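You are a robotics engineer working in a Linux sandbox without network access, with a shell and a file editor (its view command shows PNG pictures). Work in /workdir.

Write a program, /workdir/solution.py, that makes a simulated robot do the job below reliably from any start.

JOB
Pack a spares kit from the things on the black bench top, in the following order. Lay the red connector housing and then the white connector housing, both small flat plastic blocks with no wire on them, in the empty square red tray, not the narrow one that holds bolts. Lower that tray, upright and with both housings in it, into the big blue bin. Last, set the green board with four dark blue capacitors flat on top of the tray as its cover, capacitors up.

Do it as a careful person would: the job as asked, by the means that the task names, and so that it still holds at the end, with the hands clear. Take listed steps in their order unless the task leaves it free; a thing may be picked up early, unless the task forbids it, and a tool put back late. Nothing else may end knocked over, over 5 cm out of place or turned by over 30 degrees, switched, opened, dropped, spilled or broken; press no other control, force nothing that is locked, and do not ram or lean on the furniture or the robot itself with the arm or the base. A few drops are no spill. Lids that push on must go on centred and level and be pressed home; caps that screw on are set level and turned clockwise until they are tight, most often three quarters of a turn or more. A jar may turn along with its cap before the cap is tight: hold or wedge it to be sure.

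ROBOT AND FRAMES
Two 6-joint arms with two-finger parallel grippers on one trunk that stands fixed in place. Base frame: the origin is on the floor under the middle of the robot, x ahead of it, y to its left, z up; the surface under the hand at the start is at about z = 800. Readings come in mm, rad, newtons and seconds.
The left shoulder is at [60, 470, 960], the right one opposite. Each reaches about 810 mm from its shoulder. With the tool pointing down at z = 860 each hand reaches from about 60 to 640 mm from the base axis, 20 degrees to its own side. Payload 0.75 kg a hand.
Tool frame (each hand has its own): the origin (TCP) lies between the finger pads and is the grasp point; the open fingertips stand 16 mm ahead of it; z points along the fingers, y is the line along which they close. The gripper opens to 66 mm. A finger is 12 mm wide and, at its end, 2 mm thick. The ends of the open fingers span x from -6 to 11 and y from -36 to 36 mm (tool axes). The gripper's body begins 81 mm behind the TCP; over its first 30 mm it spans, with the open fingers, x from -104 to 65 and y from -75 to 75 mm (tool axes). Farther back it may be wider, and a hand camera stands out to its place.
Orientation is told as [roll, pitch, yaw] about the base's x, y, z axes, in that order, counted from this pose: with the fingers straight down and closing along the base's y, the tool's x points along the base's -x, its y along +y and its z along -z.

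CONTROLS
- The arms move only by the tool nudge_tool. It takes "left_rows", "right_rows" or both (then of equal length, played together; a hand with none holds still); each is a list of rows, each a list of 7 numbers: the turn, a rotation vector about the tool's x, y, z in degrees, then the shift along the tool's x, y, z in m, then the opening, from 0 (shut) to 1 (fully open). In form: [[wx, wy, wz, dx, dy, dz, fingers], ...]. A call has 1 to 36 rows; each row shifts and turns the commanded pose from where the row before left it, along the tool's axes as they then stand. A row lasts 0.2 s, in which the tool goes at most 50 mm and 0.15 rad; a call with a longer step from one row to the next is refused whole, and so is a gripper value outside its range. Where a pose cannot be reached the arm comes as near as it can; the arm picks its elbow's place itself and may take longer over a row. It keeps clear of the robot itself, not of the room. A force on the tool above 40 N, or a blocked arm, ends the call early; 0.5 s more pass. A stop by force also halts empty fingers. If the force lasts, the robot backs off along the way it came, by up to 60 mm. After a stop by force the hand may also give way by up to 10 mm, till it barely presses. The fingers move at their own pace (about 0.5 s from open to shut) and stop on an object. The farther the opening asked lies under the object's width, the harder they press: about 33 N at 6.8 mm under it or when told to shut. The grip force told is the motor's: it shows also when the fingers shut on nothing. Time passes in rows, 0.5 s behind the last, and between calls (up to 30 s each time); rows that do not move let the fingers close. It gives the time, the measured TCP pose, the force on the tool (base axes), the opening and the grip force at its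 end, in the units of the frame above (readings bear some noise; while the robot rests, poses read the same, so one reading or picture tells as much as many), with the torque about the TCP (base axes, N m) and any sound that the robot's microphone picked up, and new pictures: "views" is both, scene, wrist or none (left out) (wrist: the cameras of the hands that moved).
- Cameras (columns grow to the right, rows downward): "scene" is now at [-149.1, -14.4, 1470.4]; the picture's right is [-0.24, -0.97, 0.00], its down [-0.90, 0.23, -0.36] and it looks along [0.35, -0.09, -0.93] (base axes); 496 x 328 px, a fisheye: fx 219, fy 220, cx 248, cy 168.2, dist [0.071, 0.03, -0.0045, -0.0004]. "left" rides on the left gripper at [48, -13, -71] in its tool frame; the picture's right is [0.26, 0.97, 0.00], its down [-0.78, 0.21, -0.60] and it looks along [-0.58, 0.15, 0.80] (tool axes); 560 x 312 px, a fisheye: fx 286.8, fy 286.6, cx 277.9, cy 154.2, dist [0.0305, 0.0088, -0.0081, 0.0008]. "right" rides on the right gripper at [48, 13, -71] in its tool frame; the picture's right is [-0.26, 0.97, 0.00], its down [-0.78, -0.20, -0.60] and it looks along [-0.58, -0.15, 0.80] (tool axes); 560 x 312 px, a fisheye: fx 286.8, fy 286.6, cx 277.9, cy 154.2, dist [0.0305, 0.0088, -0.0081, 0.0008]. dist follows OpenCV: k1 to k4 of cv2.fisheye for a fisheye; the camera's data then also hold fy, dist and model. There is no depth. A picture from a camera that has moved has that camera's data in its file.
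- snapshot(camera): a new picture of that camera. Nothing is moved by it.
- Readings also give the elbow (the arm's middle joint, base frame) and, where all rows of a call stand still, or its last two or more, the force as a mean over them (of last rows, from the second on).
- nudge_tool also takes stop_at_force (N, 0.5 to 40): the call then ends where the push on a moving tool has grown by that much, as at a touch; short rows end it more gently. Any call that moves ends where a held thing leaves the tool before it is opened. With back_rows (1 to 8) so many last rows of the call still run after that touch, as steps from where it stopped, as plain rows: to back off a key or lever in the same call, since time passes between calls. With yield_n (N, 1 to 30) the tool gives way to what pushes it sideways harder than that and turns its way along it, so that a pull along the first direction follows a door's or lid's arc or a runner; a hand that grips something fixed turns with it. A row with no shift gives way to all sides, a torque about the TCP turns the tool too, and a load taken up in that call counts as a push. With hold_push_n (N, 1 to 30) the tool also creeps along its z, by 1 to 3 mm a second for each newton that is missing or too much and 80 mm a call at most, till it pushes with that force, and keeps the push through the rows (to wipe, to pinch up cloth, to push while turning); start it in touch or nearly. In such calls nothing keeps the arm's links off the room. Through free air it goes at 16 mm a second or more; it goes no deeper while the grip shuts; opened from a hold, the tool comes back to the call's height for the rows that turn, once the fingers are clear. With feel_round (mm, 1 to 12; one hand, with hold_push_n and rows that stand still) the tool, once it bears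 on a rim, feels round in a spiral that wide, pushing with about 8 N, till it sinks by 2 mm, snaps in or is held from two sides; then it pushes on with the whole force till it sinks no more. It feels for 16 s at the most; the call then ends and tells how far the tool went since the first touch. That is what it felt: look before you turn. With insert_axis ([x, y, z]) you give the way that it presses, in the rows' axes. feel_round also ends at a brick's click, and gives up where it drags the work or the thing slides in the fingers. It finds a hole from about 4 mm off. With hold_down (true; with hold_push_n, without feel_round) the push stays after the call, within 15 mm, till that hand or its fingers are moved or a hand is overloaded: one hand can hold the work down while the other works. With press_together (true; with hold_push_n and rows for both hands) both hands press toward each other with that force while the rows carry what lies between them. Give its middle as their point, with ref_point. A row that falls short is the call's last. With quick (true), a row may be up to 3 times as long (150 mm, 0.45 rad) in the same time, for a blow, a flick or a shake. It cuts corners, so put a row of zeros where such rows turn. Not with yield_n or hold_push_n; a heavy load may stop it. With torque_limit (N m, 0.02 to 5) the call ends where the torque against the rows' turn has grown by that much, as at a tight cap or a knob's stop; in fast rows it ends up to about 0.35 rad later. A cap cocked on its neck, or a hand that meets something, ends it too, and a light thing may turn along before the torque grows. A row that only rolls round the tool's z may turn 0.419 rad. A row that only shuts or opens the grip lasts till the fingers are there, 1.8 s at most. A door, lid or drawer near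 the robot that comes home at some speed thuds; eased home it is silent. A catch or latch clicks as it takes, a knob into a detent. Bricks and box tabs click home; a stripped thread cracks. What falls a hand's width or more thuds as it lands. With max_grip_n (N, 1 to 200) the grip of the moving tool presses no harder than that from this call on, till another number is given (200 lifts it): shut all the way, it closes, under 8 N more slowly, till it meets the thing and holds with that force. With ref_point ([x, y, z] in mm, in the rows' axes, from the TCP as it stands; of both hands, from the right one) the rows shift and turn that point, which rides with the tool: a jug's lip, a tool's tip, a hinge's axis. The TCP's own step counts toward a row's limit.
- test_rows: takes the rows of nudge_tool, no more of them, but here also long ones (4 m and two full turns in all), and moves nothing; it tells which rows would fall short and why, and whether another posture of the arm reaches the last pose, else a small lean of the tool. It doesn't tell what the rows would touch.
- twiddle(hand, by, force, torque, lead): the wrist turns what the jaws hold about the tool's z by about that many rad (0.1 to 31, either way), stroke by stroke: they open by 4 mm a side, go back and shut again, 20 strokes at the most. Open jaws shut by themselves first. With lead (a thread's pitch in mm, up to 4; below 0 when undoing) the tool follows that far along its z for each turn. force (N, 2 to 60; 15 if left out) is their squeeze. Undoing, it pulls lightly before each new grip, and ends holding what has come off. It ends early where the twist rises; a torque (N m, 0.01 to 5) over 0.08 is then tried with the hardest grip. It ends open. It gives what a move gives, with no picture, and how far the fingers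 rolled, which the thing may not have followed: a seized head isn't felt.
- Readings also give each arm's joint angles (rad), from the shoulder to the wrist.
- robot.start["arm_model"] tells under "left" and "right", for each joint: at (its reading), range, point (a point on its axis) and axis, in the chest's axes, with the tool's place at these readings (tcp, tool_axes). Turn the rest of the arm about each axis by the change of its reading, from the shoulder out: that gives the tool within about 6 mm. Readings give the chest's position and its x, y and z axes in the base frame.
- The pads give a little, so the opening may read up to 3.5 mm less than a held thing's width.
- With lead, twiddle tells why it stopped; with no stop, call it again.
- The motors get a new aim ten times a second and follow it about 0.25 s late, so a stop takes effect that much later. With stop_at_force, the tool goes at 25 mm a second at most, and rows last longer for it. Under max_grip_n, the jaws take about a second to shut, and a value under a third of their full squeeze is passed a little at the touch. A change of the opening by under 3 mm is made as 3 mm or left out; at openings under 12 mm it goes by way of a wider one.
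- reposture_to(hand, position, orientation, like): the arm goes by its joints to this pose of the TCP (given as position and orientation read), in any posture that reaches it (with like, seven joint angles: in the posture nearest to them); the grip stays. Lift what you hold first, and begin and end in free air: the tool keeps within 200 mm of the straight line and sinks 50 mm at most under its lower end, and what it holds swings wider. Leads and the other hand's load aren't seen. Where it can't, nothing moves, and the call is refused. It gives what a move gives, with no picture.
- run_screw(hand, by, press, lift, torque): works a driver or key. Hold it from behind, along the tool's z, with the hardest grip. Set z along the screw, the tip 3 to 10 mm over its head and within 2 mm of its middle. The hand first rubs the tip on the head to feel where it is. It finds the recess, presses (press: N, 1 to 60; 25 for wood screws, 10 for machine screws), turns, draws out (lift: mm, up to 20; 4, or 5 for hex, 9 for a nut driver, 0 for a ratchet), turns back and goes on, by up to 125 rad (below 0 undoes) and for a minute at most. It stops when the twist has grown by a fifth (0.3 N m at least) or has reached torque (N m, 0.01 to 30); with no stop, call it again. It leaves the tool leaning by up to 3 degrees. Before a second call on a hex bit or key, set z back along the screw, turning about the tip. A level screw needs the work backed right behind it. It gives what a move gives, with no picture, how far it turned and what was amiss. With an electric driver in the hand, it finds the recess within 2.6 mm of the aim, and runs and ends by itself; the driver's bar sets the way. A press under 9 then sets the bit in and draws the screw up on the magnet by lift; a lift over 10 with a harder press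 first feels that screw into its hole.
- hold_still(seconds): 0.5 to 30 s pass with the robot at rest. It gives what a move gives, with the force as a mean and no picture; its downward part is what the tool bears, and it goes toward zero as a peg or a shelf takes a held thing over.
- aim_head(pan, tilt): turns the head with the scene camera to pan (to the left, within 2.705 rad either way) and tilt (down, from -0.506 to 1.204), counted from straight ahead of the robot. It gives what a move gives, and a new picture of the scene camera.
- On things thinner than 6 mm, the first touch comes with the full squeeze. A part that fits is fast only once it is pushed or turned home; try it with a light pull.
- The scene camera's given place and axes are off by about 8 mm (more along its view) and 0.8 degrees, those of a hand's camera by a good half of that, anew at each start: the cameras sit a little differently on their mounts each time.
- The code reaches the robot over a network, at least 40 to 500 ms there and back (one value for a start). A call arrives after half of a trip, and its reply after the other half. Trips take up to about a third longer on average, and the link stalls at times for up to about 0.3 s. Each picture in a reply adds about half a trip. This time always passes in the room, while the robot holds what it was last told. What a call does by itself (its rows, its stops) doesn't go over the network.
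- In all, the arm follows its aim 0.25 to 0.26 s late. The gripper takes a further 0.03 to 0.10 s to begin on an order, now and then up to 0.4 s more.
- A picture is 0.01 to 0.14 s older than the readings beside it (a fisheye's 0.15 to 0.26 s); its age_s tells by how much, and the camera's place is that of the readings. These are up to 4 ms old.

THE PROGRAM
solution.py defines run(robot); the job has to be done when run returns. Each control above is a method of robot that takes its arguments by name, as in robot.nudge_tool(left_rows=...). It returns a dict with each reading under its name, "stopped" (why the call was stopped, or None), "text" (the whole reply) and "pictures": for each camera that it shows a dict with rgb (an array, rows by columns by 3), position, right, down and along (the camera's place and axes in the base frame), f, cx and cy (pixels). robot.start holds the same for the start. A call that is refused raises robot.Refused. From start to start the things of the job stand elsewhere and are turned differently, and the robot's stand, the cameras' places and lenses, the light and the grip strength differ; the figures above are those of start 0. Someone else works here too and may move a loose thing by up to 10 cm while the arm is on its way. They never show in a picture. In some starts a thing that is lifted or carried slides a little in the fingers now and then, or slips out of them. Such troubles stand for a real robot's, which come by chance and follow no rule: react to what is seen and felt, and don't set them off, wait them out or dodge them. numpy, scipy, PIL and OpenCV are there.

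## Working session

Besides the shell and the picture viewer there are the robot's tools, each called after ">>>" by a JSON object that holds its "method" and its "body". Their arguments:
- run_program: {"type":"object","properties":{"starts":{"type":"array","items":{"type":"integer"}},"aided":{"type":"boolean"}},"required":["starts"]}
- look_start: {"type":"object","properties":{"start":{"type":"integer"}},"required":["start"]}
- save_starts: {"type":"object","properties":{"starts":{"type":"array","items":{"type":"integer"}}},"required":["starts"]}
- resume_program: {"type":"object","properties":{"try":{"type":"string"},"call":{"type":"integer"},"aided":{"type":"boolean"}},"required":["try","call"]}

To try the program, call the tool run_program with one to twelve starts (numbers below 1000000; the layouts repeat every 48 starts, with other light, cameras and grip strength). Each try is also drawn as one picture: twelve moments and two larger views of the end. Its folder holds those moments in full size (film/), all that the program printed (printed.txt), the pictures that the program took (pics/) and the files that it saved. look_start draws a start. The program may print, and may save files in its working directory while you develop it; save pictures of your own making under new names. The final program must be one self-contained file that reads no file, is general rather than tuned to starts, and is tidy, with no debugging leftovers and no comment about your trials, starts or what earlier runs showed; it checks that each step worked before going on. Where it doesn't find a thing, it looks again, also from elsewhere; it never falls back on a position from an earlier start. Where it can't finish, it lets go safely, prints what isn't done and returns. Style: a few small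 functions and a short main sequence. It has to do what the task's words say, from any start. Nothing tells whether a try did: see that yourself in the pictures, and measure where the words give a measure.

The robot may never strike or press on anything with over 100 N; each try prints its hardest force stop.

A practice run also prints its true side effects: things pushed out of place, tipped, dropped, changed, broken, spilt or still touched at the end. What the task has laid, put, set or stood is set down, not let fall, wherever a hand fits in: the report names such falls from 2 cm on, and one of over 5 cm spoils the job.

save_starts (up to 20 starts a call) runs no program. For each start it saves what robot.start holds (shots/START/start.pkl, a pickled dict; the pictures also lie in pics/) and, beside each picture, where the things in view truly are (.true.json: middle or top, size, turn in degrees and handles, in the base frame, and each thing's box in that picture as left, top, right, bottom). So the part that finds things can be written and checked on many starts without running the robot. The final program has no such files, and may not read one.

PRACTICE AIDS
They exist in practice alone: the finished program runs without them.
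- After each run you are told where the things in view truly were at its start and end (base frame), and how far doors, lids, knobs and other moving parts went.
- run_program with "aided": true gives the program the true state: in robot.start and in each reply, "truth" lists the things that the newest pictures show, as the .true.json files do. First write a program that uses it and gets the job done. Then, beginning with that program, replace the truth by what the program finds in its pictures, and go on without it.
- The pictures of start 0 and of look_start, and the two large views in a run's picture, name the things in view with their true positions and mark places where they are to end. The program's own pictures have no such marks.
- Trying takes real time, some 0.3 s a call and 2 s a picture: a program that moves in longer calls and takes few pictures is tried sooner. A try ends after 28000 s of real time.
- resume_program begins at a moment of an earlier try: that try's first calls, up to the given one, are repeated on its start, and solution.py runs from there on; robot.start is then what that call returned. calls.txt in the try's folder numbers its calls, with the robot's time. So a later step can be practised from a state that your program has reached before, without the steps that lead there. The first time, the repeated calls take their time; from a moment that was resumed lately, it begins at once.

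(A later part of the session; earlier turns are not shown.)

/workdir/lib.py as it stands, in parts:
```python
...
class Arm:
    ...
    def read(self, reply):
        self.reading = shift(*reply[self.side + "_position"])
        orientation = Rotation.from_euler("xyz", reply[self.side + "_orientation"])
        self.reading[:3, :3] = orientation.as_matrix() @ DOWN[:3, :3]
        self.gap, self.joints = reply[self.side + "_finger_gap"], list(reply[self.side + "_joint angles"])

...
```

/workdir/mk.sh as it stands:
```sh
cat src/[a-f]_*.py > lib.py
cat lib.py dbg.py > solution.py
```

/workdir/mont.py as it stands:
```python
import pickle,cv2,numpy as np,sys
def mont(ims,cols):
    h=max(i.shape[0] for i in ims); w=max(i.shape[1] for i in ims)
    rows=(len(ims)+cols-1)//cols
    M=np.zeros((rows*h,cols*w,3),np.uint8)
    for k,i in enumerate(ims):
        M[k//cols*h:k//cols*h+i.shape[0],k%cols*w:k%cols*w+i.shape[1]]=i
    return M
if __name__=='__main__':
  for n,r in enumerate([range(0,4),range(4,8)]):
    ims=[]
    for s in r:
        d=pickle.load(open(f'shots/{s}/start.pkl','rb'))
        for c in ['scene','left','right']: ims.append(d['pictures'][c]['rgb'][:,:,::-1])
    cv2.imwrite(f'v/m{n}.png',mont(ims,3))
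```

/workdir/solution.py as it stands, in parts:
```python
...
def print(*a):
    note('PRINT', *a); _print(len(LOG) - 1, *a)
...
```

```bash
cd /workdir && sh mk.sh && cp lib.py solution.py && cp lib.py final_v2.py && python3 -c "import solution" && awk 'length>120' solution.py | wc -l && grep -c "truth\|pickle" solution.py; md5sum solution.py; diff final_v1.py solution.py | grep '^>' 
```

```text
0
0
12513cd2ddf15cd4d7e54c6e586779cb  solution.py
> def ruddiness(r, g, b):
>     """High for red, also where glare has bleached it."""
>     return np.maximum(r - g, np.minimum(r - 150, 3 * (r - b) + 70))
> 
> 
>     "ruddy": (ruddiness, 15, 45),
>     "blue": (lambda r, g, b: np.clip(2 * (b - r), 0, 80), 50, 80),
>              [("ruddy", np.vstack([prism(118.7, 113.7, 19, 20.5, TRAY_HEIGHT), ring(81, 76, 5, 0)]), 80)],
>             [("blue", np.vstack([prism(216, 276, 20, 78.5, BIN_HEIGHT), ring(180, 240, 8, 0)]), 100)],
>     colour, body = shape.faces[0][0], shape.parts[0][1]
>         if shape is BIN:
>             place = self.standing(BIN, place)
> def plan_room(bench, shape):
>     """The move that takes the nearest loose neighbour away from a thing that the fingers cannot get at."""
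>     gaps = {other: apart(bench.places[other], bench.places[shape]) - (other.size[0] + shape.size[0]) / 2
>             for other in STEPS if other is not shape and not bench.seated(other)}
>     if min(gaps.values(), default=np.inf) > 60:
>         return Plan(np.inf)
>     return plan_aside(bench, min(gaps, key=gaps.get))
> 
> 
>     if plan.effort > 7:
>         plan = easier(plan, plan_aside(bench, shape))
>     return plan if plan.arm or bench.seated(shape) else plan_room(bench, shape)
```

>>> {"method": "run_program", "body": {"starts": [42,43,44,45,46,47,5003,5017,5030,5044,5056,5069]}}

```text
start 42: the program ran to its end; ended at 367 s after 212 calls; force stops 0; side effects: none; picture: runs/041_start42/film.png
truly, at the start (base frame, mm): connector housing middle [287.0, 209.0, 804.0], turned 112.0 degrees; red connector tray top [447.0, 8.0, 803.0], turned 65.0 degrees; connector housing middle [323.0, -14.0, 804.0], turned -13.0 degrees; red connector tray middle [447.0, 8.0, 811.0], turned 65.0 degrees; blue rework bin middle [397.0, -264.0, 840.0], turned 21.0 degrees; capacitor board middle [413.0, 199.0, 825.0], turned 155.0 degrees; brass nut middle [540.0, 280.0, 807.0], turned -80.0 degrees; hex bolt middle [545.0, 295.0, 808.0], turned -109.0 degrees; hex bolt middle [560.0, 275.0, 808.0], turned -74.0 degrees; red bolt tray middle [569.0, 288.0, 811.0], turned -91.0 degrees; brass nut middle [569.0, 303.0, 807.0], turned 172.0 degrees; hex bolt middle [580.0, 296.0, 808.0], turned 155.0 degrees; hex bolt middle [595.0, 285.0, 808.0], turned 149.0 degrees
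truly, at the end (base frame, mm): connector housing middle [424.0, -319.0, 812.0], turned -63.0 degrees; red connector tray top [418.0, -304.0, 807.0], turned 19.0 degrees; connector housing middle [403.0, -312.0, 812.0], turned -100.0 degrees; red connector tray middle [418.0, -304.0, 815.0], turned 19.0 degrees; blue rework bin middle [397.0, -264.0, 840.0], turned 21.0 degrees; capacitor board middle [420.0, -305.0, 851.0], turned 21.0 degrees; first spare panel lamp wire connector middle [260.0, -638.0, 1009.0], turned -117.0 degrees; first spare panel lamp twisted wires middle [257.0, -672.0, 1002.0]; first spare panel arc force wire connector middle [278.0, -685.0, 1054.0], turned -136.0 degrees; first spare panel arc force twisted wires middle [265.0, -699.0, 1018.0]; first spare panel current twisted wires middle [231.0, -716.0, 1015.0]; bare chassis fan rotor middle [434.0, -676.0, 923.0], turned to -0.0 degrees (shut 0.0, open 360.0); front panel middle [230.0, -712.0, 905.0], turned -90.0 degrees; first spare panel meter twisted wires middle [290.0, -760.0, 1044.0]; brass nut middle [540.0, 280.0, 807.0], turned -80.0 degrees; hex bolt middle [545.0, 295.0, 808.0], turned -109.0 degrees
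truly, parts that move: bare chassis fan rotor turns from 0 (shut) to 360 (open) degrees: -0 at the start, -0 to -0 on the way, -0 at the end; bare chassis breaker toggle turns from -25 (shut) to 25 (open) degrees: -25 at the start, -25 to -25 on the way, -25 at the end; driver bit slides from 0 (shut) to 3 (open) mm: 0 at the start, 0 to 0 on the way, 0 at the end; right pallet stop turns from 0 (shut) to 175 (open) degrees: -0 at the start, -0 to -0 on the way, -0 at the end; driver direction switch turns from 0 (shut) to 90 (open) degrees: 0 at the start, 0 to 0 on the way, 0 at the end; current knob turns from -135 (shut) to 135 (open) degrees: 0 at the start, 0 to 0 on the way, 0 at the end; coupler sleeve slides from 0 (shut) to 4 (open) mm: -0 at the start, -0 to -0 on the way, -0 at the end; left pallet stop turns from 0 (shut) to 175 (open) degrees: -0 at the start, -0 to -0 on the way, -0 at the end
Trying again: the board is not where it was.

start 43: the program ran to its end; ended at 304 s after 198 calls; force stops 0; side effects: none; picture: runs/041_start43/film.png
truly, at the start (base frame, mm): connector housing middle [491.0, 107.0, 804.0], turned 21.0 degrees; red connector tray top [468.0, -43.0, 803.0], turned -135.0 degrees; connector housing middle [271.0, 63.0, 804.0], turned 82.0 degrees; red connector tray middle [468.0, -43.0, 811.0], turned -135.0 degrees; blue rework bin middle [396.0, -282.0, 840.0], turned -79.0 degrees; capacitor board middle [458.0, 297.0, 825.0], turned 10.0 degrees; hand brush middle [310.0, 870.0, 839.0], turned -86.0 degrees; pliers middle [588.0, 780.0, 808.0], turned 82.0 degrees; index card middle [480.0, 930.0, 801.0], turned -84.0 degrees
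truly, at the end (base frame, mm): connector housing middle [422.0, -296.0, 812.0], turned -93.0 degrees; red connector tray middle [433.0, -276.0, 815.0], turned -169.0 degrees; blue rework bin middle [396.0, -282.0, 840.0], turned -79.0 degrees; capacitor board middle [433.0, -276.0, 851.0], turned 11.0 degrees; first spare panel current twisted wires middle [281.0, -716.0, 1015.0]; first spare panel current wire connector middle [277.0, -753.0, 1022.0], turned -109.0 degrees; front panel middle [280.0, -712.0, 905.0], turned -90.0 degrees; first spare panel meter twisted wires middle [340.0, -760.0, 1044.0]; bare chassis fan rotor middle [484.0, -676.0, 923.0], turned to -0.0 degrees (shut 0.0, open 360.0); bare chassis breaker toggle middle [485.0, -651.0, 838.0], turned to -25.0 degrees (shut -25.0, open 25.0); brass nut middle [590.0, 280.0, 807.0], turned -80.0 degrees; hex bolt middle [595.0, 295.0, 808.0], turned -109.0 degrees; bare chassis middle [478.0, -810.0, 910.0], turned -90.0 degrees
truly, parts that move: bare chassis fan rotor turns from 0 (shut) to 360 (open) degrees: -0 at the start, -0 to -0 on the way, -0 at the end; bare chassis breaker toggle turns from -25 (shut) to 25 (open) degrees: -25 at the start, -25 to -25 on the way, -25 at the end; driver bit slides from 0 (shut) to 3 (open) mm: 0 at the start, 0 to 0 on the way, 0 at the end; current knob turns from -135 (shut) to 135 (open) degrees: 0 at the start, 0 to 0 on the way, 0 at the end; right pallet stop turns from 0 (shut) to 175 (open) degrees: -0 at the start, -0 to -0 on the way, -0 at the end; driver direction switch turns from 0 (shut) to 90 (open) degrees: 0 at the start, 0 to 0 on the way, 0 at the end; left pallet stop turns from 0 (shut) to 175 (open) degrees: -0 at the start,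 -0 to -0 on the way, -0 at the end; coupler sleeve slides from 0 (shut) to 4 (open) mm: -0 at the start, -0 to -0 on the way, -0 at the end

start 44: the program ran to its end; ended at 274 s after 182 calls; force stops 0; side effects: none; picture: runs/041_start44/film.png
truly, at the start (base frame, mm): connector housing middle [329.0, -57.0, 804.0], turned -40.0 degrees; red connector tray top [428.0, -3.0, 803.0], turned -170.0 degrees; connector housing middle [238.0, 38.0, 804.0], turned 49.0 degrees; red connector tray middle [428.0, -3.0, 811.0], turned -170.0 degrees; blue rework bin middle [418.0, -343.0, 840.0], turned 121.0 degrees; capacitor board middle [349.0, 203.0, 825.0], turned -48.0 degrees; brass nut middle [540.0, 230.0, 807.0], turned -80.0 degrees; current knob middle [787.0, -246.0, 960.0], turned to 0.0 degrees (shut -135.0, open 135.0); driver bit middle [694.0, -164.0, 818.0], slid to 0.0 (shut 0.0, open 3.0); hex bolt middle [545.0, 245.0, 808.0], turned -109.0 degrees; right pallet stop middle [708.0, -367.0, 800.0], turned to -0.0 degrees (shut 0.0, open 175.0); hex bolt middle [560.0, 225.0, 808.0], turned -74.0 degrees; current wire connector middle [819.0, -264.0, 1022.0], turned -105.0 degrees; air screwdriver middle [740.0, -281.0, 819.0], turned 23.0 degrees; red bolt tray middle [569.0, 238.0, 811.0], turned -91.0 degrees; current twisted wires middle [820.0, -228.0, 1015.0]
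truly, at the end (base frame, mm): red connector tray middle [454.0, -332.0, 815.0], turned -151.0 degrees; blue rework bin middle [418.0, -343.0, 840.0], turned 121.0 degrees; capacitor board middle [453.0, -332.0, 851.0], turned 30.0 degrees; first spare panel lamp wire connector middle [260.0, -688.0, 1009.0], turned -117.0 degrees; first spare panel lamp twisted wires middle [257.0, -722.0, 1002.0]; first spare panel arc force twisted wires middle [265.0, -750.0, 1018.0]; first spare panel current twisted wires middle [231.0, -766.0, 1015.0]; bare chassis fan rotor middle [434.0, -726.0, 923.0], turned to -0.0 degrees (shut 0.0, open 360.0); front panel middle [230.0, -762.0, 905.0], turned -90.0 degrees; hex bolt middle [545.0, 245.0, 808.0], turned -109.0 degrees; first spare panel meter twisted wires middle [290.0, -810.0, 1044.0]; hand brush middle [260.0, 820.0, 839.0], turned -86.0 degrees; red bolt tray middle [569.0, 238.0, 811.0], turned -91.0 degrees; hex bolt middle [580.0, 246.0, 808.0], turned 155.0 degrees; spare black air screwdriver middle [634.0, 376.0, 821.0], turned 0.0 degrees; hex bolt middle [595.0, 235.0, 808.0], turned 149.0 degrees
truly, parts that move: current knob turns from -135 (shut) to 135 (open) degrees: 0 at the start, 0 to 0 on the way, 0 at the end; driver bit slides from 0 (shut) to 3 (open) mm: 0 at the start, 0 to 0 on the way, 0 at the end; right pallet stop turns from 0 (shut) to 175 (open) degrees: -0 at the start, -0 to -0 on the way, -0 at the end; bare chassis fan rotor turns from 0 (shut) to 360 (open) degrees: -0 at the start, -0 to -0 on the way, -0 at the end; bare chassis breaker toggle turns from -25 (shut) to 25 (open) degrees: -25 at the start, -25 to -25 on the way, -25 at the end; left pallet stop turns from 0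 (shut) to 175 (open) degrees: -0 at the start, -0 to -0 on the way, -0 at the end; fan rotor turns from 0 (shut) to 360 (open) degrees: -0 at the start, -0 to -0 on the way, -0 at the end; driver direction switch turns from 0 (shut) to 90 (open) degrees: 0 at the start, 0 to 0 on the way, 0 at the end

start 45: the program ran to its end; ended at 362 s after 222 calls; force stops 0; side effects: none; picture: runs/041_start45/film.png
truly, at the start (base frame, mm): connector housing middle [349.0, 40.0, 804.0], turned -46.0 degrees; red connector tray top [452.0, 163.0, 803.0], turned 69.0 degrees; connector housing middle [359.0, -90.0, 804.0], turned -82.0 degrees; red connector tray middle [452.0, 163.0, 811.0], turned 69.0 degrees; blue rework bin middle [416.0, -263.0, 840.0], turned -75.0 degrees; capacitor board middle [282.0, 212.0, 825.0], turned -7.0 degrees; brass nut middle [540.0, 280.0, 807.0], turned -80.0 degrees; hex bolt middle [545.0, 295.0, 808.0], turned -109.0 degrees; hex bolt middle [560.0, 275.0, 808.0], turned -74.0 degrees; red bolt tray middle [569.0, 288.0, 811.0], turned -91.0 degrees; brass nut middle [569.0, 303.0, 807.0], turned 172.0 degrees; hex bolt middle [580.0, 296.0, 808.0], turned 155.0 degrees; hex bolt middle [595.0, 285.0, 808.0], turned 149.0 degrees
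truly, at the end (base frame, mm): red connector tray middle [378.0, -273.0, 815.0], turned -166.0 degrees; blue rework bin middle [416.0, -263.0, 840.0], turned -75.0 degrees; capacitor board middle [378.0, -271.0, 851.0], turned 14.0 degrees; first spare panel lamp wire connector middle [260.0, -638.0, 1009.0], turned -117.0 degrees; first spare panel lamp twisted wires middle [257.0, -672.0, 1002.0]; first spare panel arc force wire connector middle [277.0, -685.0, 1054.0], turned -136.0 degrees; first spare panel arc force twisted wires middle [265.0, -700.0, 1018.0]; first spare panel current twisted wires middle [231.0, -716.0, 1015.0]; bare chassis fan rotor middle [434.0, -676.0, 923.0], turned to -0.0 degrees (shut 0.0, open 360.0); front panel middle [230.0, -712.0, 905.0], turned -90.0 degrees; first spare panel meter twisted wires middle [290.0, -760.0, 1044.0]; hex bolt middle [545.0, 295.0, 808.0], turned -109.0 degrees; brass nut middle [569.0, 303.0, 807.0], turned 172.0 degrees; hex bolt middle [560.0, 275.0, 808.0], turned -74.0 degrees; red bolt tray middle [569.0, 288.0, 811.0], turned -91.0 degrees; hex bolt middle [580.0, 296.0, 808.0], turned 155.0 degrees
truly, parts that move: bare chassis fan rotor turns from 0 (shut) to 360 (open) degrees: -0 at the start, -0 to -0 on the way, -0 at the end; left pallet stop turns from 0 (shut) to 175 (open) degrees: -0 at the start, -0 to -0 on the way, -0 at the end; bare chassis breaker toggle turns from -25 (shut) to 25 (open) degrees: -25 at the start, -25 to -25 on the way, -25 at the end; right pallet stop turns from 0 (shut) to 175 (open) degrees: -0 at the start, -0 to -0 on the way, -0 at the end; driver bit slides from 0 (shut) to 3 (open) mm: 0 at the start, 0 to 0 on the way, 0 at the end; fan rotor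 turns from 0 (shut) to 360 (open) degrees: -0 at the start, -0 to -0 on the way, -0 at the end; driver direction switch turns from 0 (shut) to 90 (open) degrees: 0 at the start, 0 to 0 on the way, 0 at the end; coupler sleeve slides from 0 (shut) to 4 (open) mm: -0 at the start, -0 to -0 on the way, -0 at the end

start 46: the program ran to its end; ended at 331 s after 181 calls; force stops 0; side effects: none; picture: runs/041_start46/film.png
truly, at the start (base frame, mm): connector housing middle [213.0, 19.0, 804.0], turned 106.0 degrees; red connector tray top [414.0, 35.0, 803.0], turned -105.0 degrees; connector housing middle [239.0, -49.0, 804.0], turned 150.0 degrees; red connector tray middle [414.0, 35.0, 811.0], turned -105.0 degrees; blue rework bin middle [407.0, -252.0, 840.0], turned 123.0 degrees; capacitor board middle [364.0, 314.0, 825.0], turned -10.0 degrees; brass nut middle [540.0, 280.0, 807.0], turned -80.0 degrees; hex bolt middle [545.0, 295.0, 808.0], turned -109.0 degrees; hex bolt middle [560.0, 275.0, 808.0], turned -74.0 degrees; red bolt tray middle [569.0, 288.0, 811.0], turned -91.0 degrees; brass nut middle [569.0, 303.0, 807.0], turned 172.0 degrees; hex bolt middle [580.0, 296.0, 808.0], turned 155.0 degrees; hex bolt middle [595.0, 285.0, 808.0], turned 149.0 degrees
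truly, at the end (base frame, mm): connector housing middle [384.0, -285.0, 812.0], turned -125.0 degrees; red connector tray middle [375.0, -272.0, 815.0], turned 33.0 degrees; blue rework bin middle [407.0, -252.0, 840.0], turned 123.0 degrees; capacitor board middle [375.0, -272.0, 851.0], turned 34.0 degrees; first spare panel lamp wire connector middle [260.0, -638.0, 1009.0], turned -117.0 degrees; first spare panel lamp twisted wires middle [257.0, -672.0, 1002.0]; first spare panel arc force wire connector middle [277.0, -685.0, 1054.0], turned -136.0 degrees; first spare panel arc force twisted wires middle [265.0, -700.0, 1018.0]; first spare panel current twisted wires middle [231.0, -716.0, 1015.0]; bare chassis fan rotor middle [434.0, -676.0, 923.0], turned to -0.0 degrees (shut 0.0, open 360.0); front panel middle [230.0, -712.0, 905.0], turned -90.0 degrees; first spare panel meter twisted wires middle [290.0, -760.0, 1044.0]; bare chassis breaker toggle middle [435.0, -651.0, 838.0], turned to -25.0 degrees (shut -25.0, open 25.0); brass nut middle [540.0, 280.0, 807.0], turned -80.0 degrees; hex bolt middle [545.0, 295.0, 808.0], turned -109.0 degrees; brass nut middle [569.0, 303.0, 807.0], turned 172.0 degrees
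truly, parts that move: bare chassis fan rotor turns from 0 (shut) to 360 (open) degrees: -0 at the start, -0 to -0 on the way, -0 at the end; right pallet stop turns from 0 (shut) to 175 (open) degrees: -0 at the start, -0 to -0 on the way, -0 at the end; bare chassis breaker toggle turns from -25 (shut) to 25 (open) degrees: -25 at the start, -25 to -25 on the way, -25 at the end; driver bit slides from 0 (shut) to 3 (open) mm: 0 at the start, 0 to 0 on the way, 0 at the end; driver direction switch turns from 0 (shut) to 90 (open) degrees: 0 at the start, 0 to 0 on the way, 0 at the end; coupler sleeve slides from 0 (shut) to 4 (open) mm: -0 at the start, -0 to -0 on the way, -0 at the end; current knob turns from -135 (shut) to 135 (open) degrees: 0 at the start, 0 to 0 on the way, 0 at the end

start 47: the program ran to its end; ended at 414 s after 239 calls; force stops 0; side effects: none; picture: runs/041_start47/film.png
truly, at the start (base frame, mm): connector housing middle [263.0, 50.0, 804.0], turned 143.0 degrees; red connector tray top [426.0, -9.0, 803.0], turned -159.0 degrees; connector housing middle [264.0, -60.0, 804.0], turned 57.0 degrees; red connector tray middle [426.0, -9.0, 811.0], turned -159.0 degrees; blue rework bin middle [465.0, -258.0, 840.0], turned 173.0 degrees; capacitor board middle [308.0, 217.0, 825.0], turned -101.0 degrees; brass nut middle [540.0, 280.0, 807.0], turned -80.0 degrees; hex bolt middle [545.0, 295.0, 808.0], turned -109.0 degrees; hex bolt middle [560.0, 275.0, 808.0], turned -74.0 degrees; red bolt tray middle [569.0, 288.0, 811.0], turned -91.0 degrees
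truly, at the end (base frame, mm): connector housing middle [443.0, -221.0, 812.0], turned 10.0 degrees; red connector tray middle [458.0, -210.0, 815.0], turned 85.0 degrees; blue rework bin middle [465.0, -258.0, 840.0], turned 173.0 degrees; capacitor board middle [458.0, -204.0, 851.0], turned 87.0 degrees; first spare panel lamp wire connector middle [260.0, -638.0, 1009.0], turned -117.0 degrees; first spare panel lamp twisted wires middle [257.0, -672.0, 1002.0]; first spare panel arc force wire connector middle [277.0, -685.0, 1054.0], turned -136.0 degrees; first spare panel arc force twisted wires middle [265.0, -700.0, 1018.0]; first spare panel current twisted wires middle [231.0, -716.0, 1015.0]; bare chassis fan rotor middle [434.0, -676.0, 923.0], turned to -0.0 degrees (shut 0.0, open 360.0); front panel middle [230.0, -712.0, 905.0], turned -90.0 degrees; first spare panel meter twisted wires middle [290.0, -760.0, 1044.0]; bare chassis breaker toggle middle [435.0, -651.0, 838.0], turned to -25.0 degrees (shut -25.0, open 25.0); brass nut middle [540.0, 280.0, 807.0], turned -80.0 degrees; hex bolt middle [545.0, 295.0, 808.0], turned -109.0 degrees; brass nut middle [569.0, 303.0, 807.0], turned 172.0 degrees
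truly, parts that move: bare chassis fan rotor turns from 0 (shut) to 360 (open) degrees: -0 at the start, -0 to -0 on the way, -0 at the end; right pallet stop turns from 0 (shut) to 175 (open) degrees: -0 at the start, -0 to -0 on the way, -0 at the end; current knob turns from -135 (shut) to 135 (open) degrees: 0 at the start, 0 to 0 on the way, 0 at the end; driver bit slides from 0 (shut) to 3 (open) mm: 0 at the start, 0 to 0 on the way, 0 at the end; driver direction switch turns from 0 (shut) to 90 (open) degrees: 0 at the start, 0 to 0 on the way, 0 at the end; bare chassis breaker toggle turns from -25 (shut) to 25 (open) degrees: -25 at the start, -25 to -25 on the way, -25 at the end; fan rotor turns from 0 (shut) to 360 (open) degrees: -0 at the start, -0 to -0 on the way, -0 at the end; breaker toggle turns from -25 (shut) to 25 (open) degrees: -25 at the start, -25 to -25 on the way, -25 at the end

start 5003: the program ran to its end; ended at 346 s after 224 calls; force stops 0; side effects: none; picture: runs/041_start5003/film.png
truly, at the start (base frame, mm): connector housing middle [277.0, 137.0, 804.0], turned 0.0 degrees; red connector tray top [466.0, 97.0, 803.0], turned 115.0 degrees; connector housing middle [248.0, 102.0, 804.0], turned -114.0 degrees; red connector tray middle [466.0, 97.0, 811.0], turned 115.0 degrees; blue rework bin middle [419.0, -182.0, 840.0], turned 82.0 degrees; capacitor board middle [340.0, 279.0, 825.0], turned 53.0 degrees; brass nut middle [540.0, 280.0, 807.0], turned -80.0 degrees; hex bolt middle [545.0, 295.0, 808.0], turned -109.0 degrees; hex bolt middle [560.0, 275.0, 808.0], turned -74.0 degrees; red bolt tray middle [569.0, 288.0, 811.0], turned -91.0 degrees; brass nut middle [569.0, 303.0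, 807.0], turned 172.0 degrees; hex bolt middle [580.0, 296.0, 808.0], turned 155.0 degrees; hex bolt middle [595.0, 285.0, 808.0], turned 149.0 degrees; sleeved lead connector middle [612.0, 139.0, 803.0], turned 162.0 degrees; red lead middle [689.0, 146.0, 817.0]; sleeved lead middle [697.0, 119.0, 814.0]
truly, at the end (base frame, mm): connector housing middle [465.0, -182.0, 812.0], turned -5.0 degrees; red connector tray top [451.0, -177.0, 807.0], turned -6.0 degrees; connector housing middle [436.0, -178.0, 812.0], turned 85.0 degrees; red connector tray middle [451.0, -177.0, 815.0], turned -6.0 degrees; blue rework bin middle [419.0, -182.0, 840.0], turned 82.0 degrees; capacitor board middle [452.0, -177.0, 851.0], turned -4.0 degrees; first spare panel lamp wire connector middle [260.0, -638.0, 1009.0], turned -117.0 degrees; first spare panel lamp twisted wires middle [257.0, -672.0, 1002.0]; first spare panel arc force wire connector middle [277.0, -685.0, 1054.0], turned -136.0 degrees; first spare panel arc force twisted wires middle [265.0, -700.0, 1018.0]; first spare panel current twisted wires middle [231.0, -716.0, 1015.0]; bare chassis fan rotor middle [434.0, -676.0, 923.0], turned to -0.0 degrees (shut 0.0, open 360.0); front panel middle [230.0, -712.0, 905.0], turned -90.0 degrees; first spare panel meter twisted wires middle [290.0, -760.0, 1044.0]; bare chassis breaker toggle middle [435.0, -651.0, 838.0], turned to -25.0 degrees (shut -25.0, open 25.0); brass nut middle [540.0, 280.0, 807.0], turned -80.0 degrees
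truly, parts that move: bare chassis fan rotor turns from 0 (shut) to 360 (open) degrees: -0 at the start, -0 to -0 on the way, -0 at the end; bare chassis breaker toggle turns from -25 (shut) to 25 (open) degrees: -25 at the start, -25 to -25 on the way, -25 at the end; driver bit slides from 0 (shut) to 3 (open) mm: 0 at the start, 0 to 0 on the way, 0 at the end; current knob turns from -135 (shut) to 135 (open) degrees: 0 at the start, 0 to 0 on the way, 0 at the end; right pallet stop turns from 0 (shut) to 175 (open) degrees: -0 at the start, -0 to -0 on the way, -0 at the end; left pallet stop turns from 0 (shut) to 175 (open) degrees: -0 at the start, -0 to -0 on the way, -0 at the end; driver direction switch turns from 0 (shut) to 90 (open) degrees: 0 at the start, 0 to 0 on the way, 0 at the end; coupler sleeve slides from 0 (shut) to 4 (open) mm: -0 at the start, -0 to -0 on the way, -0 at the end

start 5017: the program ran to its end; ended at 520 s after 322 calls; force stops 0; side effects: none; picture: runs/041_start5017/film.png
truly, at the start (base frame, mm): connector housing middle [434.0, 128.0, 804.0], turned 0.0 degrees; red connector tray top [467.0, -55.0, 803.0], turned -88.0 degrees; connector housing middle [290.0, -67.0, 804.0], turned -84.0 degrees; red connector tray middle [467.0, -55.0, 811.0], turned -88.0 degrees; blue rework bin middle [370.0, -341.0, 840.0], turned 96.0 degrees; capacitor board middle [316.0, 197.0, 825.0], turned 50.0 degrees; brass nut middle [590.0, 230.0, 807.0], turned -80.0 degrees; driver bit middle [744.0, -164.0, 818.0], slid to 0.0 (shut 0.0, open 3.0); right pallet stop middle [758.0, -367.0, 800.0], turned to -0.0 degrees (shut 0.0, open 175.0); bare chassis fan rotor middle [484.0, -726.0, 923.0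], turned to -0.0 degrees (shut 0.0, open 360.0); current knob middle [837.0, -246.0, 960.0], turned to 0.0 degrees (shut -135.0, open 135.0); hex bolt middle [595.0, 245.0, 808.0], turned -109.0 degrees
truly, at the end (base frame, mm): red connector tray top [329.0, -347.0, 807.0], turned 95.0 degrees; red connector tray middle [329.0, -347.0, 815.0], turned 95.0 degrees; blue rework bin middle [370.0, -341.0, 840.0], turned 96.0 degrees; capacitor board middle [328.0, -344.0, 851.0], turned 96.0 degrees; front panel middle [280.0, -762.0, 905.0], turned -90.0 degrees; bare chassis fan rotor middle [484.0, -726.0, 923.0], turned to -0.0 degrees (shut 0.0, open 360.0); bare chassis breaker toggle middle [485.0, -701.0, 838.0], turned to -25.0 degrees (shut -25.0, open 25.0); hand brush middle [310.0, 820.0, 839.0], turned -86.0 degrees; brass nut middle [590.0, 230.0, 807.0], turned -80.0 degrees; first spare panel meter twisted wires middle [340.0, -810.0, 1044.0]; hex bolt middle [595.0, 245.0, 808.0], turned -109.0 degrees
truly, parts that move: driver bit slides from 0 (shut) to 3 (open) mm: 0 at the start, 0 to 0 on the way, 0 at the end; right pallet stop turns from 0 (shut) to 175 (open) degrees: -0 at the start, -0 to -0 on the way, -0 at the end; bare chassis fan rotor turns from 0 (shut) to 360 (open) degrees: -0 at the start, -0 to -0 on the way, -0 at the end; current knob turns from -135 (shut) to 135 (open) degrees: 0 at the start, 0 to 0 on the way, 0 at the end; bare chassis breaker toggle turns from -25 (shut) to 25 (open) degrees: -25 at the start, -25 to -25 on the way, -25 at the end; left pallet stop turns from 0 (shut) to 175 (open) degrees: -0 at the start, -0 to -0 on the way, -0 at the end; driver direction switch turns from 0 (shut) to 90 (open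) degrees: 0 at the start, 0 to 0 on the way, 0 at the end
Trying again: the right arm stopped short: stopped in row 7 (right hand): the held thing left the tool; the commanded pose is now the measured one.
Trying again: the right arm stopped short: stopped in row 16 (right hand): the held thing left the tool; the commanded pose is now the measured one.
Trying again: the right arm stopped short: stopped in row 7 (right hand): the held thing left the tool; the commanded pose is now the measured one.

start 5030: the program ran to its end; ended at 293 s after 191 calls; force stops 0; side effects: none; picture: runs/041_start5030/film.png
truly, at the start (base frame, mm): connector housing middle [239.0, 131.0, 804.0], turned -159.0 degrees; red connector tray top [447.0, -8.0, 803.0], turned -40.0 degrees; connector housing middle [301.0, -45.0, 804.0], turned -85.0 degrees; red connector tray middle [447.0, -8.0, 811.0], turned -40.0 degrees; blue rework bin middle [459.0, -288.0, 840.0], turned 169.0 degrees; capacitor board middle [364.0, 259.0, 825.0], turned 0.0 degrees; brass nut middle [540.0, 280.0, 807.0], turned -80.0 degrees; hex bolt middle [545.0, 295.0, 808.0], turned -109.0 degrees; hex bolt middle [560.0, 275.0, 808.0], turned -74.0 degrees; red bolt tray middle [569.0, 288.0, 811.0], turned -91.0 degrees; spade terminal middle [608.0, 212.0, 803.0], turned 134.0 degrees; brass nut middle [569.0, 303.0, 807.0], turned 172.0 degrees; hex bolt middle [580.0, 296.0, 808.0], turned 155.0 degrees
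truly, at the end (base frame, mm): blue rework bin middle [459.0, -288.0, 840.0], turned 169.0 degrees; capacitor board middle [459.0, -237.0, 851.0], turned -7.0 degrees; first spare panel lamp wire connector middle [260.0, -638.0, 1009.0], turned -117.0 degrees; first spare panel lamp twisted wires middle [257.0, -672.0, 1002.0]; first spare panel arc force wire connector middle [277.0, -685.0, 1054.0], turned -136.0 degrees; first spare panel arc force twisted wires middle [265.0, -700.0, 1018.0]; first spare panel current twisted wires middle [231.0, -716.0, 1015.0]; bare chassis fan rotor middle [434.0, -676.0, 923.0], turned to -0.0 degrees (shut 0.0, open 360.0); front panel middle [230.0, -712.0, 905.0], turned -90.0 degrees; first spare panel meter twisted wires middle [290.0, -760.0, 1044.0]; brass nut middle [540.0, 280.0, 807.0], turned -80.0 degrees; hex bolt middle [545.0, 295.0, 808.0], turned -109.0 degrees; brass nut middle [569.0, 303.0, 807.0], turned 172.0 degrees; hex bolt middle [560.0, 275.0, 808.0], turned -74.0 degrees; red bolt tray middle [569.0, 288.0, 811.0], turned -91.0 degrees; bare chassis middle [428.0, -810.0, 910.0], turned -90.0 degrees
truly, parts that move: bare chassis fan rotor turns from 0 (shut) to 360 (open) degrees: -0 at the start, -0 to -0 on the way, -0 at the end; bare chassis breaker toggle turns from -25 (shut) to 25 (open) degrees: -25 at the start, -25 to -25 on the way, -25 at the end; right pallet stop turns from 0 (shut) to 175 (open) degrees: -0 at the start, -0 to -0 on the way, -0 at the end; current knob turns from -135 (shut) to 135 (open) degrees: 0 at the start, 0 to 0 on the way, 0 at the end; driver bit slides from 0 (shut) to 3 (open) mm: 0 at the start, 0 to 0 on the way, 0 at the end; driver direction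 switch turns from 0 (shut) to 90 (open) degrees: 0 at the start, 0 to 0 on the way, 0 at the end; coupler sleeve slides from 0 (shut) to 4 (open) mm: -0 at the start, -0 to -0 on the way, -0 at the end

start 5044: the program ran to its end; ended at 264 s after 171 calls; force stops 0; side effects: none; picture: runs/041_start5044/film.png
truly, at the start (base frame, mm): connector housing middle [305.0, 60.0, 804.0], turned -30.0 degrees; red connector tray top [411.0, -32.0, 803.0], turned -57.0 degrees; connector housing middle [313.0, 109.0, 804.0], turned -58.0 degrees; red connector tray middle [411.0, -32.0, 811.0], turned -57.0 degrees; blue rework bin middle [339.0, -272.0, 840.0], turned 91.0 degrees; capacitor board middle [437.0, 153.0, 825.0], turned -13.0 degrees; brass nut middle [540.0, 280.0, 807.0], turned -80.0 degrees; hex bolt middle [545.0, 295.0, 808.0], turned -109.0 degrees; hex bolt middle [560.0, 275.0, 808.0], turned -74.0 degrees; red bolt tray middle [569.0, 288.0, 811.0], turned -91.0 degrees; brass nut middle [569.0, 303.0, 807.0], turned 172.0 degrees; hex bolt middle [580.0, 296.0, 808.0], turned 155.0 degrees; hex bolt middle [595.0, 285.0, 808.0], turned 149.0 degrees
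truly, at the end (base frame, mm): red connector tray top [305.0, -277.0, 807.0], turned 91.0 degrees; red connector tray middle [305.0, -277.0, 815.0], turned 91.0 degrees; blue rework bin middle [339.0, -272.0, 840.0], turned 91.0 degrees; capacitor board middle [304.0, -277.0, 851.0], turned 93.0 degrees; first spare panel lamp wire connector middle [260.0, -638.0, 1009.0], turned -117.0 degrees; first spare panel lamp twisted wires middle [257.0, -672.0, 1002.0]; first spare panel arc force wire connector middle [278.0, -685.0, 1054.0], turned -136.0 degrees; first spare panel arc force twisted wires middle [265.0, -699.0, 1018.0]; first spare panel current twisted wires middle [231.0, -716.0, 1015.0]; bare chassis fan rotor middle [434.0, -676.0, 923.0], turned to -0.0 degrees (shut 0.0, open 360.0); front panel middle [230.0, -712.0, 905.0], turned -90.0 degrees; first spare panel meter twisted wires middle [290.0, -760.0, 1044.0]; bare chassis breaker toggle middle [435.0, -651.0, 838.0], turned to -25.0 degrees (shut -25.0, open 25.0); red bolt tray middle [569.0, 288.0, 811.0], turned -91.0 degrees; bare chassis middle [428.0, -810.0, 910.0], turned -90.0 degrees; spare black air screwdriver middle [634.0, 426.0, 821.0], turned 0.0 degrees
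truly, parts that move: bare chassis fan rotor turns from 0 (shut) to 360 (open) degrees: -0 at the start, -0 to -0 on the way, -0 at the end; bare chassis breaker toggle turns from -25 (shut) to 25 (open) degrees: -25 at the start, -25 to -25 on the way, -25 at the end; driver bit slides from 0 (shut) to 3 (open) mm: 0 at the start, 0 to 0 on the way, 0 at the end; right pallet stop turns from 0 (shut) to 175 (open) degrees: -0 at the start, -0 to -0 on the way, -0 at the end; left pallet stop turns from 0 (shut) to 175 (open) degrees: -0 at the start, -0 to -0 on the way, -0 at the end

start 5056: the program ran to its end; ended at 300 s after 193 calls; force stops 0; side effects: none; picture: runs/041_start5056/film.png
truly, at the start (base frame, mm): connector housing middle [413.0, 171.0, 804.0], turned -40.0 degrees; red connector tray top [411.0, -29.0, 803.0], turned 15.0 degrees; connector housing middle [212.0, 65.0, 804.0], turned -110.0 degrees; red connector tray middle [411.0, -29.0, 811.0], turned 15.0 degrees; blue rework bin middle [412.0, -369.0, 840.0], turned 8.0 degrees; capacitor board middle [245.0, 204.0, 825.0], turned -1.0 degrees; bare chassis fan rotor middle [434.0, -676.0, 923.0], turned to -0.0 degrees (shut 0.0, open 360.0); bare chassis breaker toggle middle [435.0, -651.0, 838.0], turned to -25.0 degrees (shut -25.0, open 25.0); first spare panel current twisted wires middle [231.0, -716.0, 1015.0]; first spare panel meter twisted wires middle [290.0, -760.0, 1044.0]; bare chassis middle [428.0, -810.0, 910.0], turned -90.0 degrees; front panel middle [230.0, -712.0, 905.0], turned -90.0 degrees; red air valve middle [586.0, -800.0, 987.0], turned to -0.0 degrees (shut 0.0, open 90.0); brass nut middle [540.0, 280.0, 807.0],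 turned -80.0 degrees; hex bolt middle [545.0, 295.0, 808.0], turned -109.0 degrees; hex bolt middle [560.0, 275.0, 808.0], turned -74.0 degrees
truly, at the end (base frame, mm): red connector tray top [417.0, -412.0, 807.0], turned -83.0 degrees; red connector tray middle [417.0, -412.0, 815.0], turned -83.0 degrees; blue rework bin middle [412.0, -369.0, 840.0], turned 8.0 degrees; capacitor board middle [417.0, -414.0, 851.0], turned -82.0 degrees; first spare panel lamp wire connector middle [260.0, -638.0, 1009.0], turned -117.0 degrees; first spare panel lamp twisted wires middle [257.0, -672.0, 1002.0]; first spare panel arc force wire connector middle [278.0, -685.0, 1054.0], turned -136.0 degrees; first spare panel arc force twisted wires middle [265.0, -699.0, 1018.0]; first spare panel current twisted wires middle [231.0, -716.0, 1015.0]; bare chassis fan rotor middle [434.0, -676.0, 923.0], turned to -0.0 degrees (shut 0.0, open 360.0); front panel middle [230.0, -712.0, 905.0], turned -90.0 degrees; first spare panel meter twisted wires middle [290.0, -760.0, 1044.0]; hex bolt middle [545.0, 295.0, 808.0], turned -109.0 degrees; brass nut middle [569.0, 303.0, 807.0], turned 172.0 degrees; hex bolt middle [560.0, 275.0, 808.0], turned -74.0 degrees; red bolt tray middle [569.0, 288.0, 811.0], turned -91.0 degrees
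truly, parts that move: bare chassis fan rotor turns from 0 (shut) to 360 (open) degrees: -0 at the start, -0 to -0 on the way, -0 at the end; bare chassis breaker toggle turns from -25 (shut) to 25 (open) degrees: -25 at the start, -25 to -25 on the way, -25 at the end; red air valve turns from 0 (shut) to 90 (open) degrees: -0 at the start, -0 to -0 on the way, -0 at the end; driver bit slides from 0 (shut) to 3 (open) mm: 0 at the start, 0 to 0 on the way, 0 at the end; left pallet stop turns from 0 (shut) to 175 (open) degrees: -0 at the start, -0 to -0 on the way, -0 at the end; right pallet stop turns from 0 (shut) to 175 (open) degrees: -0 at the start, -0 to -0 on the way, -0 at the end; driver direction switch turns from 0 (shut) to 90 (open) degrees: 0 at the start, 0 to 0 on the way, 0 at the end; coupler sleeve slides from 0 (shut) to 4 (open) mm: -0 at the start, -0 to -0 on the way, -0 at the end

start 5069: the program ran to its end; ended at 361 s after 204 calls; force stops 0; side effects: none; picture: runs/041_start5069/film.png
truly, at the start (base frame, mm): connector housing middle [376.0, 68.0, 804.0], turned 73.0 degrees; red connector tray top [420.0, -116.0, 803.0], turned 7.0 degrees; connector housing middle [312.0, -48.0, 804.0], turned -134.0 degrees; red connector tray middle [420.0, -116.0, 811.0], turned 7.0 degrees; blue rework bin middle [420.0, -396.0, 840.0], turned -12.0 degrees; capacitor board middle [256.0, 148.0, 825.0], turned 178.0 degrees; brass nut middle [540.0, 230.0, 807.0], turned -80.0 degrees; hex bolt middle [545.0, 245.0, 808.0], turned -109.0 degrees; hex bolt middle [560.0, 225.0, 808.0], turned -74.0 degrees; driver bit middle [694.0, -164.0, 818.0], slid to 0.0 (shut 0.0, open 3.0); red bolt tray middle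 [569.0, 238.0, 811.0], turned -91.0 degrees; current knob middle [787.0, -246.0, 960.0], turned to 0.0 degrees (shut -135.0, open 135.0); right pallet stop middle [708.0, -367.0, 800.0], turned to -0.0 degrees (shut 0.0, open 175.0); brass nut middle [569.0, 253.0, 807.0], turned 172.0 degrees; hex bolt middle [580.0, 246.0, 808.0], turned 155.0 degrees; hex bolt middle [595.0, 235.0, 808.0], turned 149.0 degrees
truly, at the end (base frame, mm): red connector tray top [425.0, -359.0, 807.0], turned -102.0 degrees; red connector tray middle [425.0, -359.0, 815.0], turned -102.0 degrees; blue rework bin middle [420.0, -396.0, 840.0], turned -12.0 degrees; capacitor board middle [425.0, -359.0, 851.0], turned 79.0 degrees; first spare panel lamp wire connector middle [260.0, -688.0, 1009.0], turned -117.0 degrees; first spare panel lamp twisted wires middle [257.0, -722.0, 1002.0]; first spare panel arc force wire connector middle [277.0, -735.0, 1054.0], turned -136.0 degrees; first spare panel arc force twisted wires middle [265.0, -750.0, 1018.0]; first spare panel current twisted wires middle [231.0, -766.0, 1015.0]; bare chassis fan rotor middle [434.0, -726.0, 923.0], turned to -0.0 degrees (shut 0.0, open 360.0); front panel middle [230.0, -762.0, 905.0], turned -90.0 degrees; bare chassis breaker toggle middle [435.0, -701.0, 838.0], turned to -25.0 degrees (shut -25.0, open 25.0); hex bolt middle [545.0, 245.0, 808.0], turned -109.0 degrees; brass nut middle [540.0, 230.0, 807.0], turned -80.0 degrees; first spare panel meter twisted wires middle [290.0, -810.0, 1044.0]; brass nut middle [569.0, 253.0, 807.0], turned 172.0 degrees
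truly, parts that move: driver bit slides from 0 (shut) to 3 (open) mm: 0 at the start, 0 to 0 on the way, 0 at the end; current knob turns from -135 (shut) to 135 (open) degrees: 0 at the start, 0 to 0 on the way, 0 at the end; right pallet stop turns from 0 (shut) to 175 (open) degrees: -0 at the start, -0 to -0 on the way, -0 at the end; bare chassis fan rotor turns from 0 (shut) to 360 (open) degrees: -0 at the start, -0 to -0 on the way, -0 at the end; bare chassis breaker toggle turns from -25 (shut) to 25 (open) degrees: -25 at the start, -25 to -25 on the way, -25 at the end; driver direction switch turns from 0 (shut) to 90 (open) degrees: 0 at the start, 0 to 0 on the way, 0 at the end; coupler sleeve slides from 0 (shut) to 4 (open) mm: -0 at the start, -0 to -0 on the way, -0 at the end
```

```bash
cd /workdir && md5sum solution.py final_v2.py && cat > chk.py <<'EOF'
import sys,glob,cv2,numpy as np
from mont import mont
ims=[]
for d in sorted(glob.glob('runs/'+sys.argv[1]+'_*'),key=lambda d:int(d.split('start')[1])):
    fs=sorted(f for f in glob.glob(d+'/pics/*.png') if 'scene' not in f)
    def open_tray(f):
        b,g,r=cv2.split(cv2.imread(f).astype(int)); return ((r-g>40)&(r-b>40)).sum()>4500 and (b-r>40).sum()>15000
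    for f in ([f for f in fs if open_tray(f)][-1],fs[-1]):
        im=cv2.resize(cv2.imread(f)[:250,60:500],(308,175),interpolation=cv2.INTER_AREA)
        cv2.putText(im,d.split('start')[1]+' '+f.split('/')[-1][:3],(4,16),0,0.55,(0,255,255),2); ims.append(im)
cv2.imwrite('v/a.png',mont(ims,4))
EOF
python3 chk.py 041
```

```text
12513cd2ddf15cd4d7e54c6e586779cb  solution.py
12513cd2ddf15cd4d7e54c6e586779cb  final_v2.py
```

View /workdir/v/a.png

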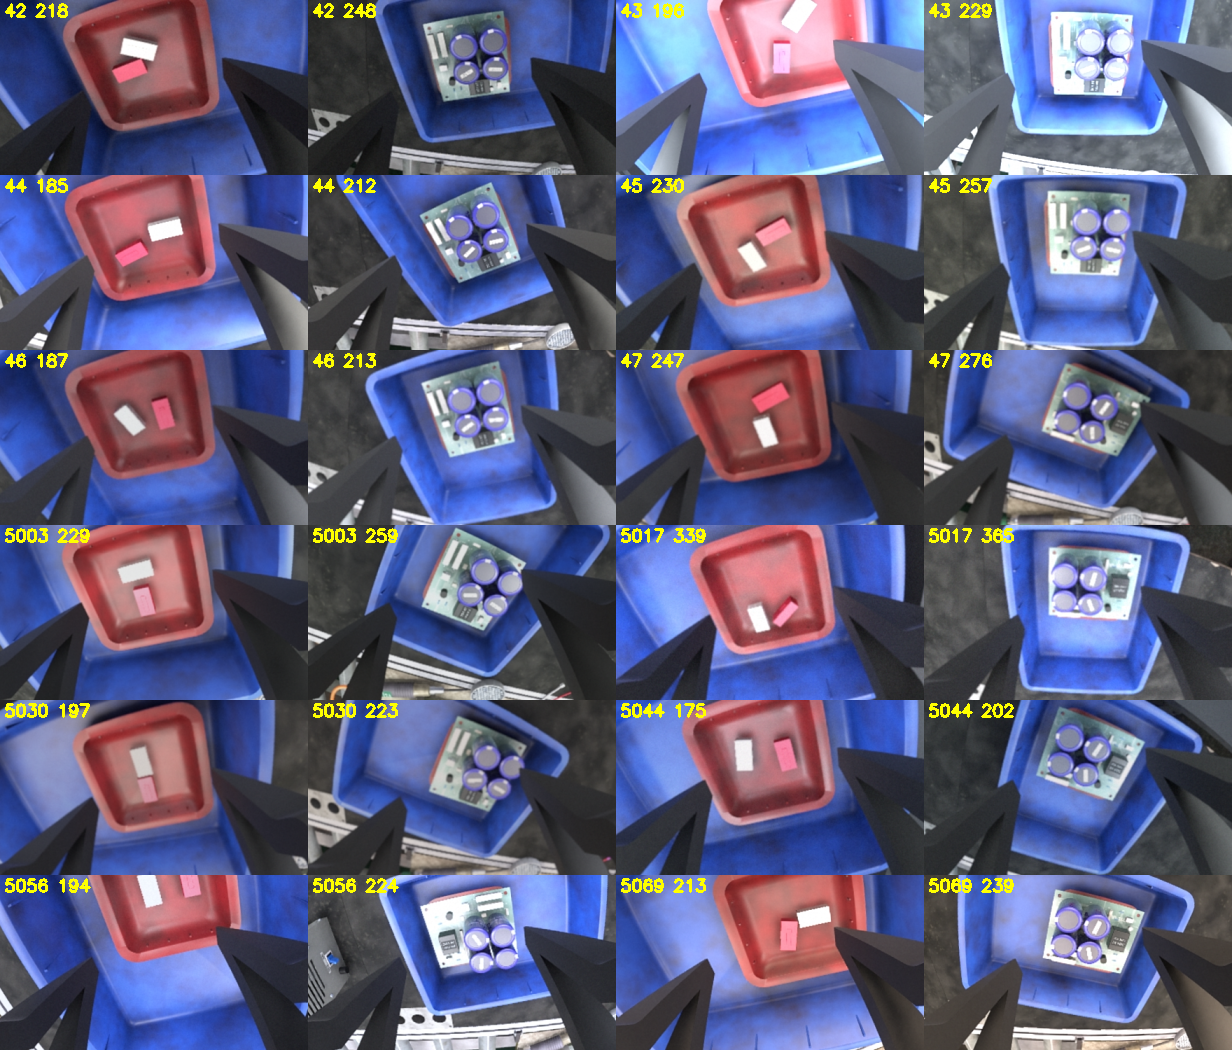

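```bash
cd /workdir && md5sum solution.py lib.py final_v2.py && python -c "import ast;ast.parse(open('solution.py').read());print('parses')" && wc -l solution.py && grep -n -E "truth|open\(|pickle|imwrite|imread|\.save\(|np\.load" solution.py; grep -n -E "^(import|from) " solution.py; tail -40 solution.py
```

```text
12513cd2ddf15cd4d7e54c6e586779cb  solution.py
12513cd2ddf15cd4d7e54c6e586779cb  lib.py
12513cd2ddf15cd4d7e54c6e586779cb  final_v2.py
parses
1101 solution.py
6:import contextlib
7:import itertools
8:from collections import namedtuple
10:import cv2
11:import numpy as np
12:from numpy.linalg import inv, norm
13:from scipy.optimize import least_squares
14:from scipy.spatial.transform import Rotation
    return list(STEPS)[len(bench.laid):]


def pack(bench):
    """Do the first step that is still open, look at what it did, and so on until none is left."""
    moved = None
    for _ in range(20):
        try:
            for arm in bench.arms:
                arm.regain()
            bench.review(moved) if moved else bench.survey()
            if not pending(bench):
                return
            shape = pending(bench)[0]
            plan = plan_step(bench, shape)
            moved = plan.shape or shape
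            if plan.arm:
                move(bench, plan)
            elif bench.seated(shape):
                bench.laid.append(shape)  # it has fallen into place, out of the fingers' reach
            elif shape is BOARD:
                bench.laid.remove(TRAY)   # it may stand too near the bin's wall to be covered
            else:
                raise Failed(f"no hand can move the {shape.name}")
        except (Failed, bench.robot.Refused) as trouble:
            print(f"Trying again: {trouble}.")


def run(robot):
    bench = Bench(robot, [Arm(robot, "left"), Arm(robot, "right")])
    try:
        pack(bench)
    except Lost as trouble:
        print(f"Giving up: {trouble}.")
    for arm in bench.arms:
        with contextlib.suppress(Failed, robot.Refused):
            arm.regain()
            arm.park()
    for shape in pending(bench):
        print(f"Not done: the {shape.name} is not laid in its place.")
```

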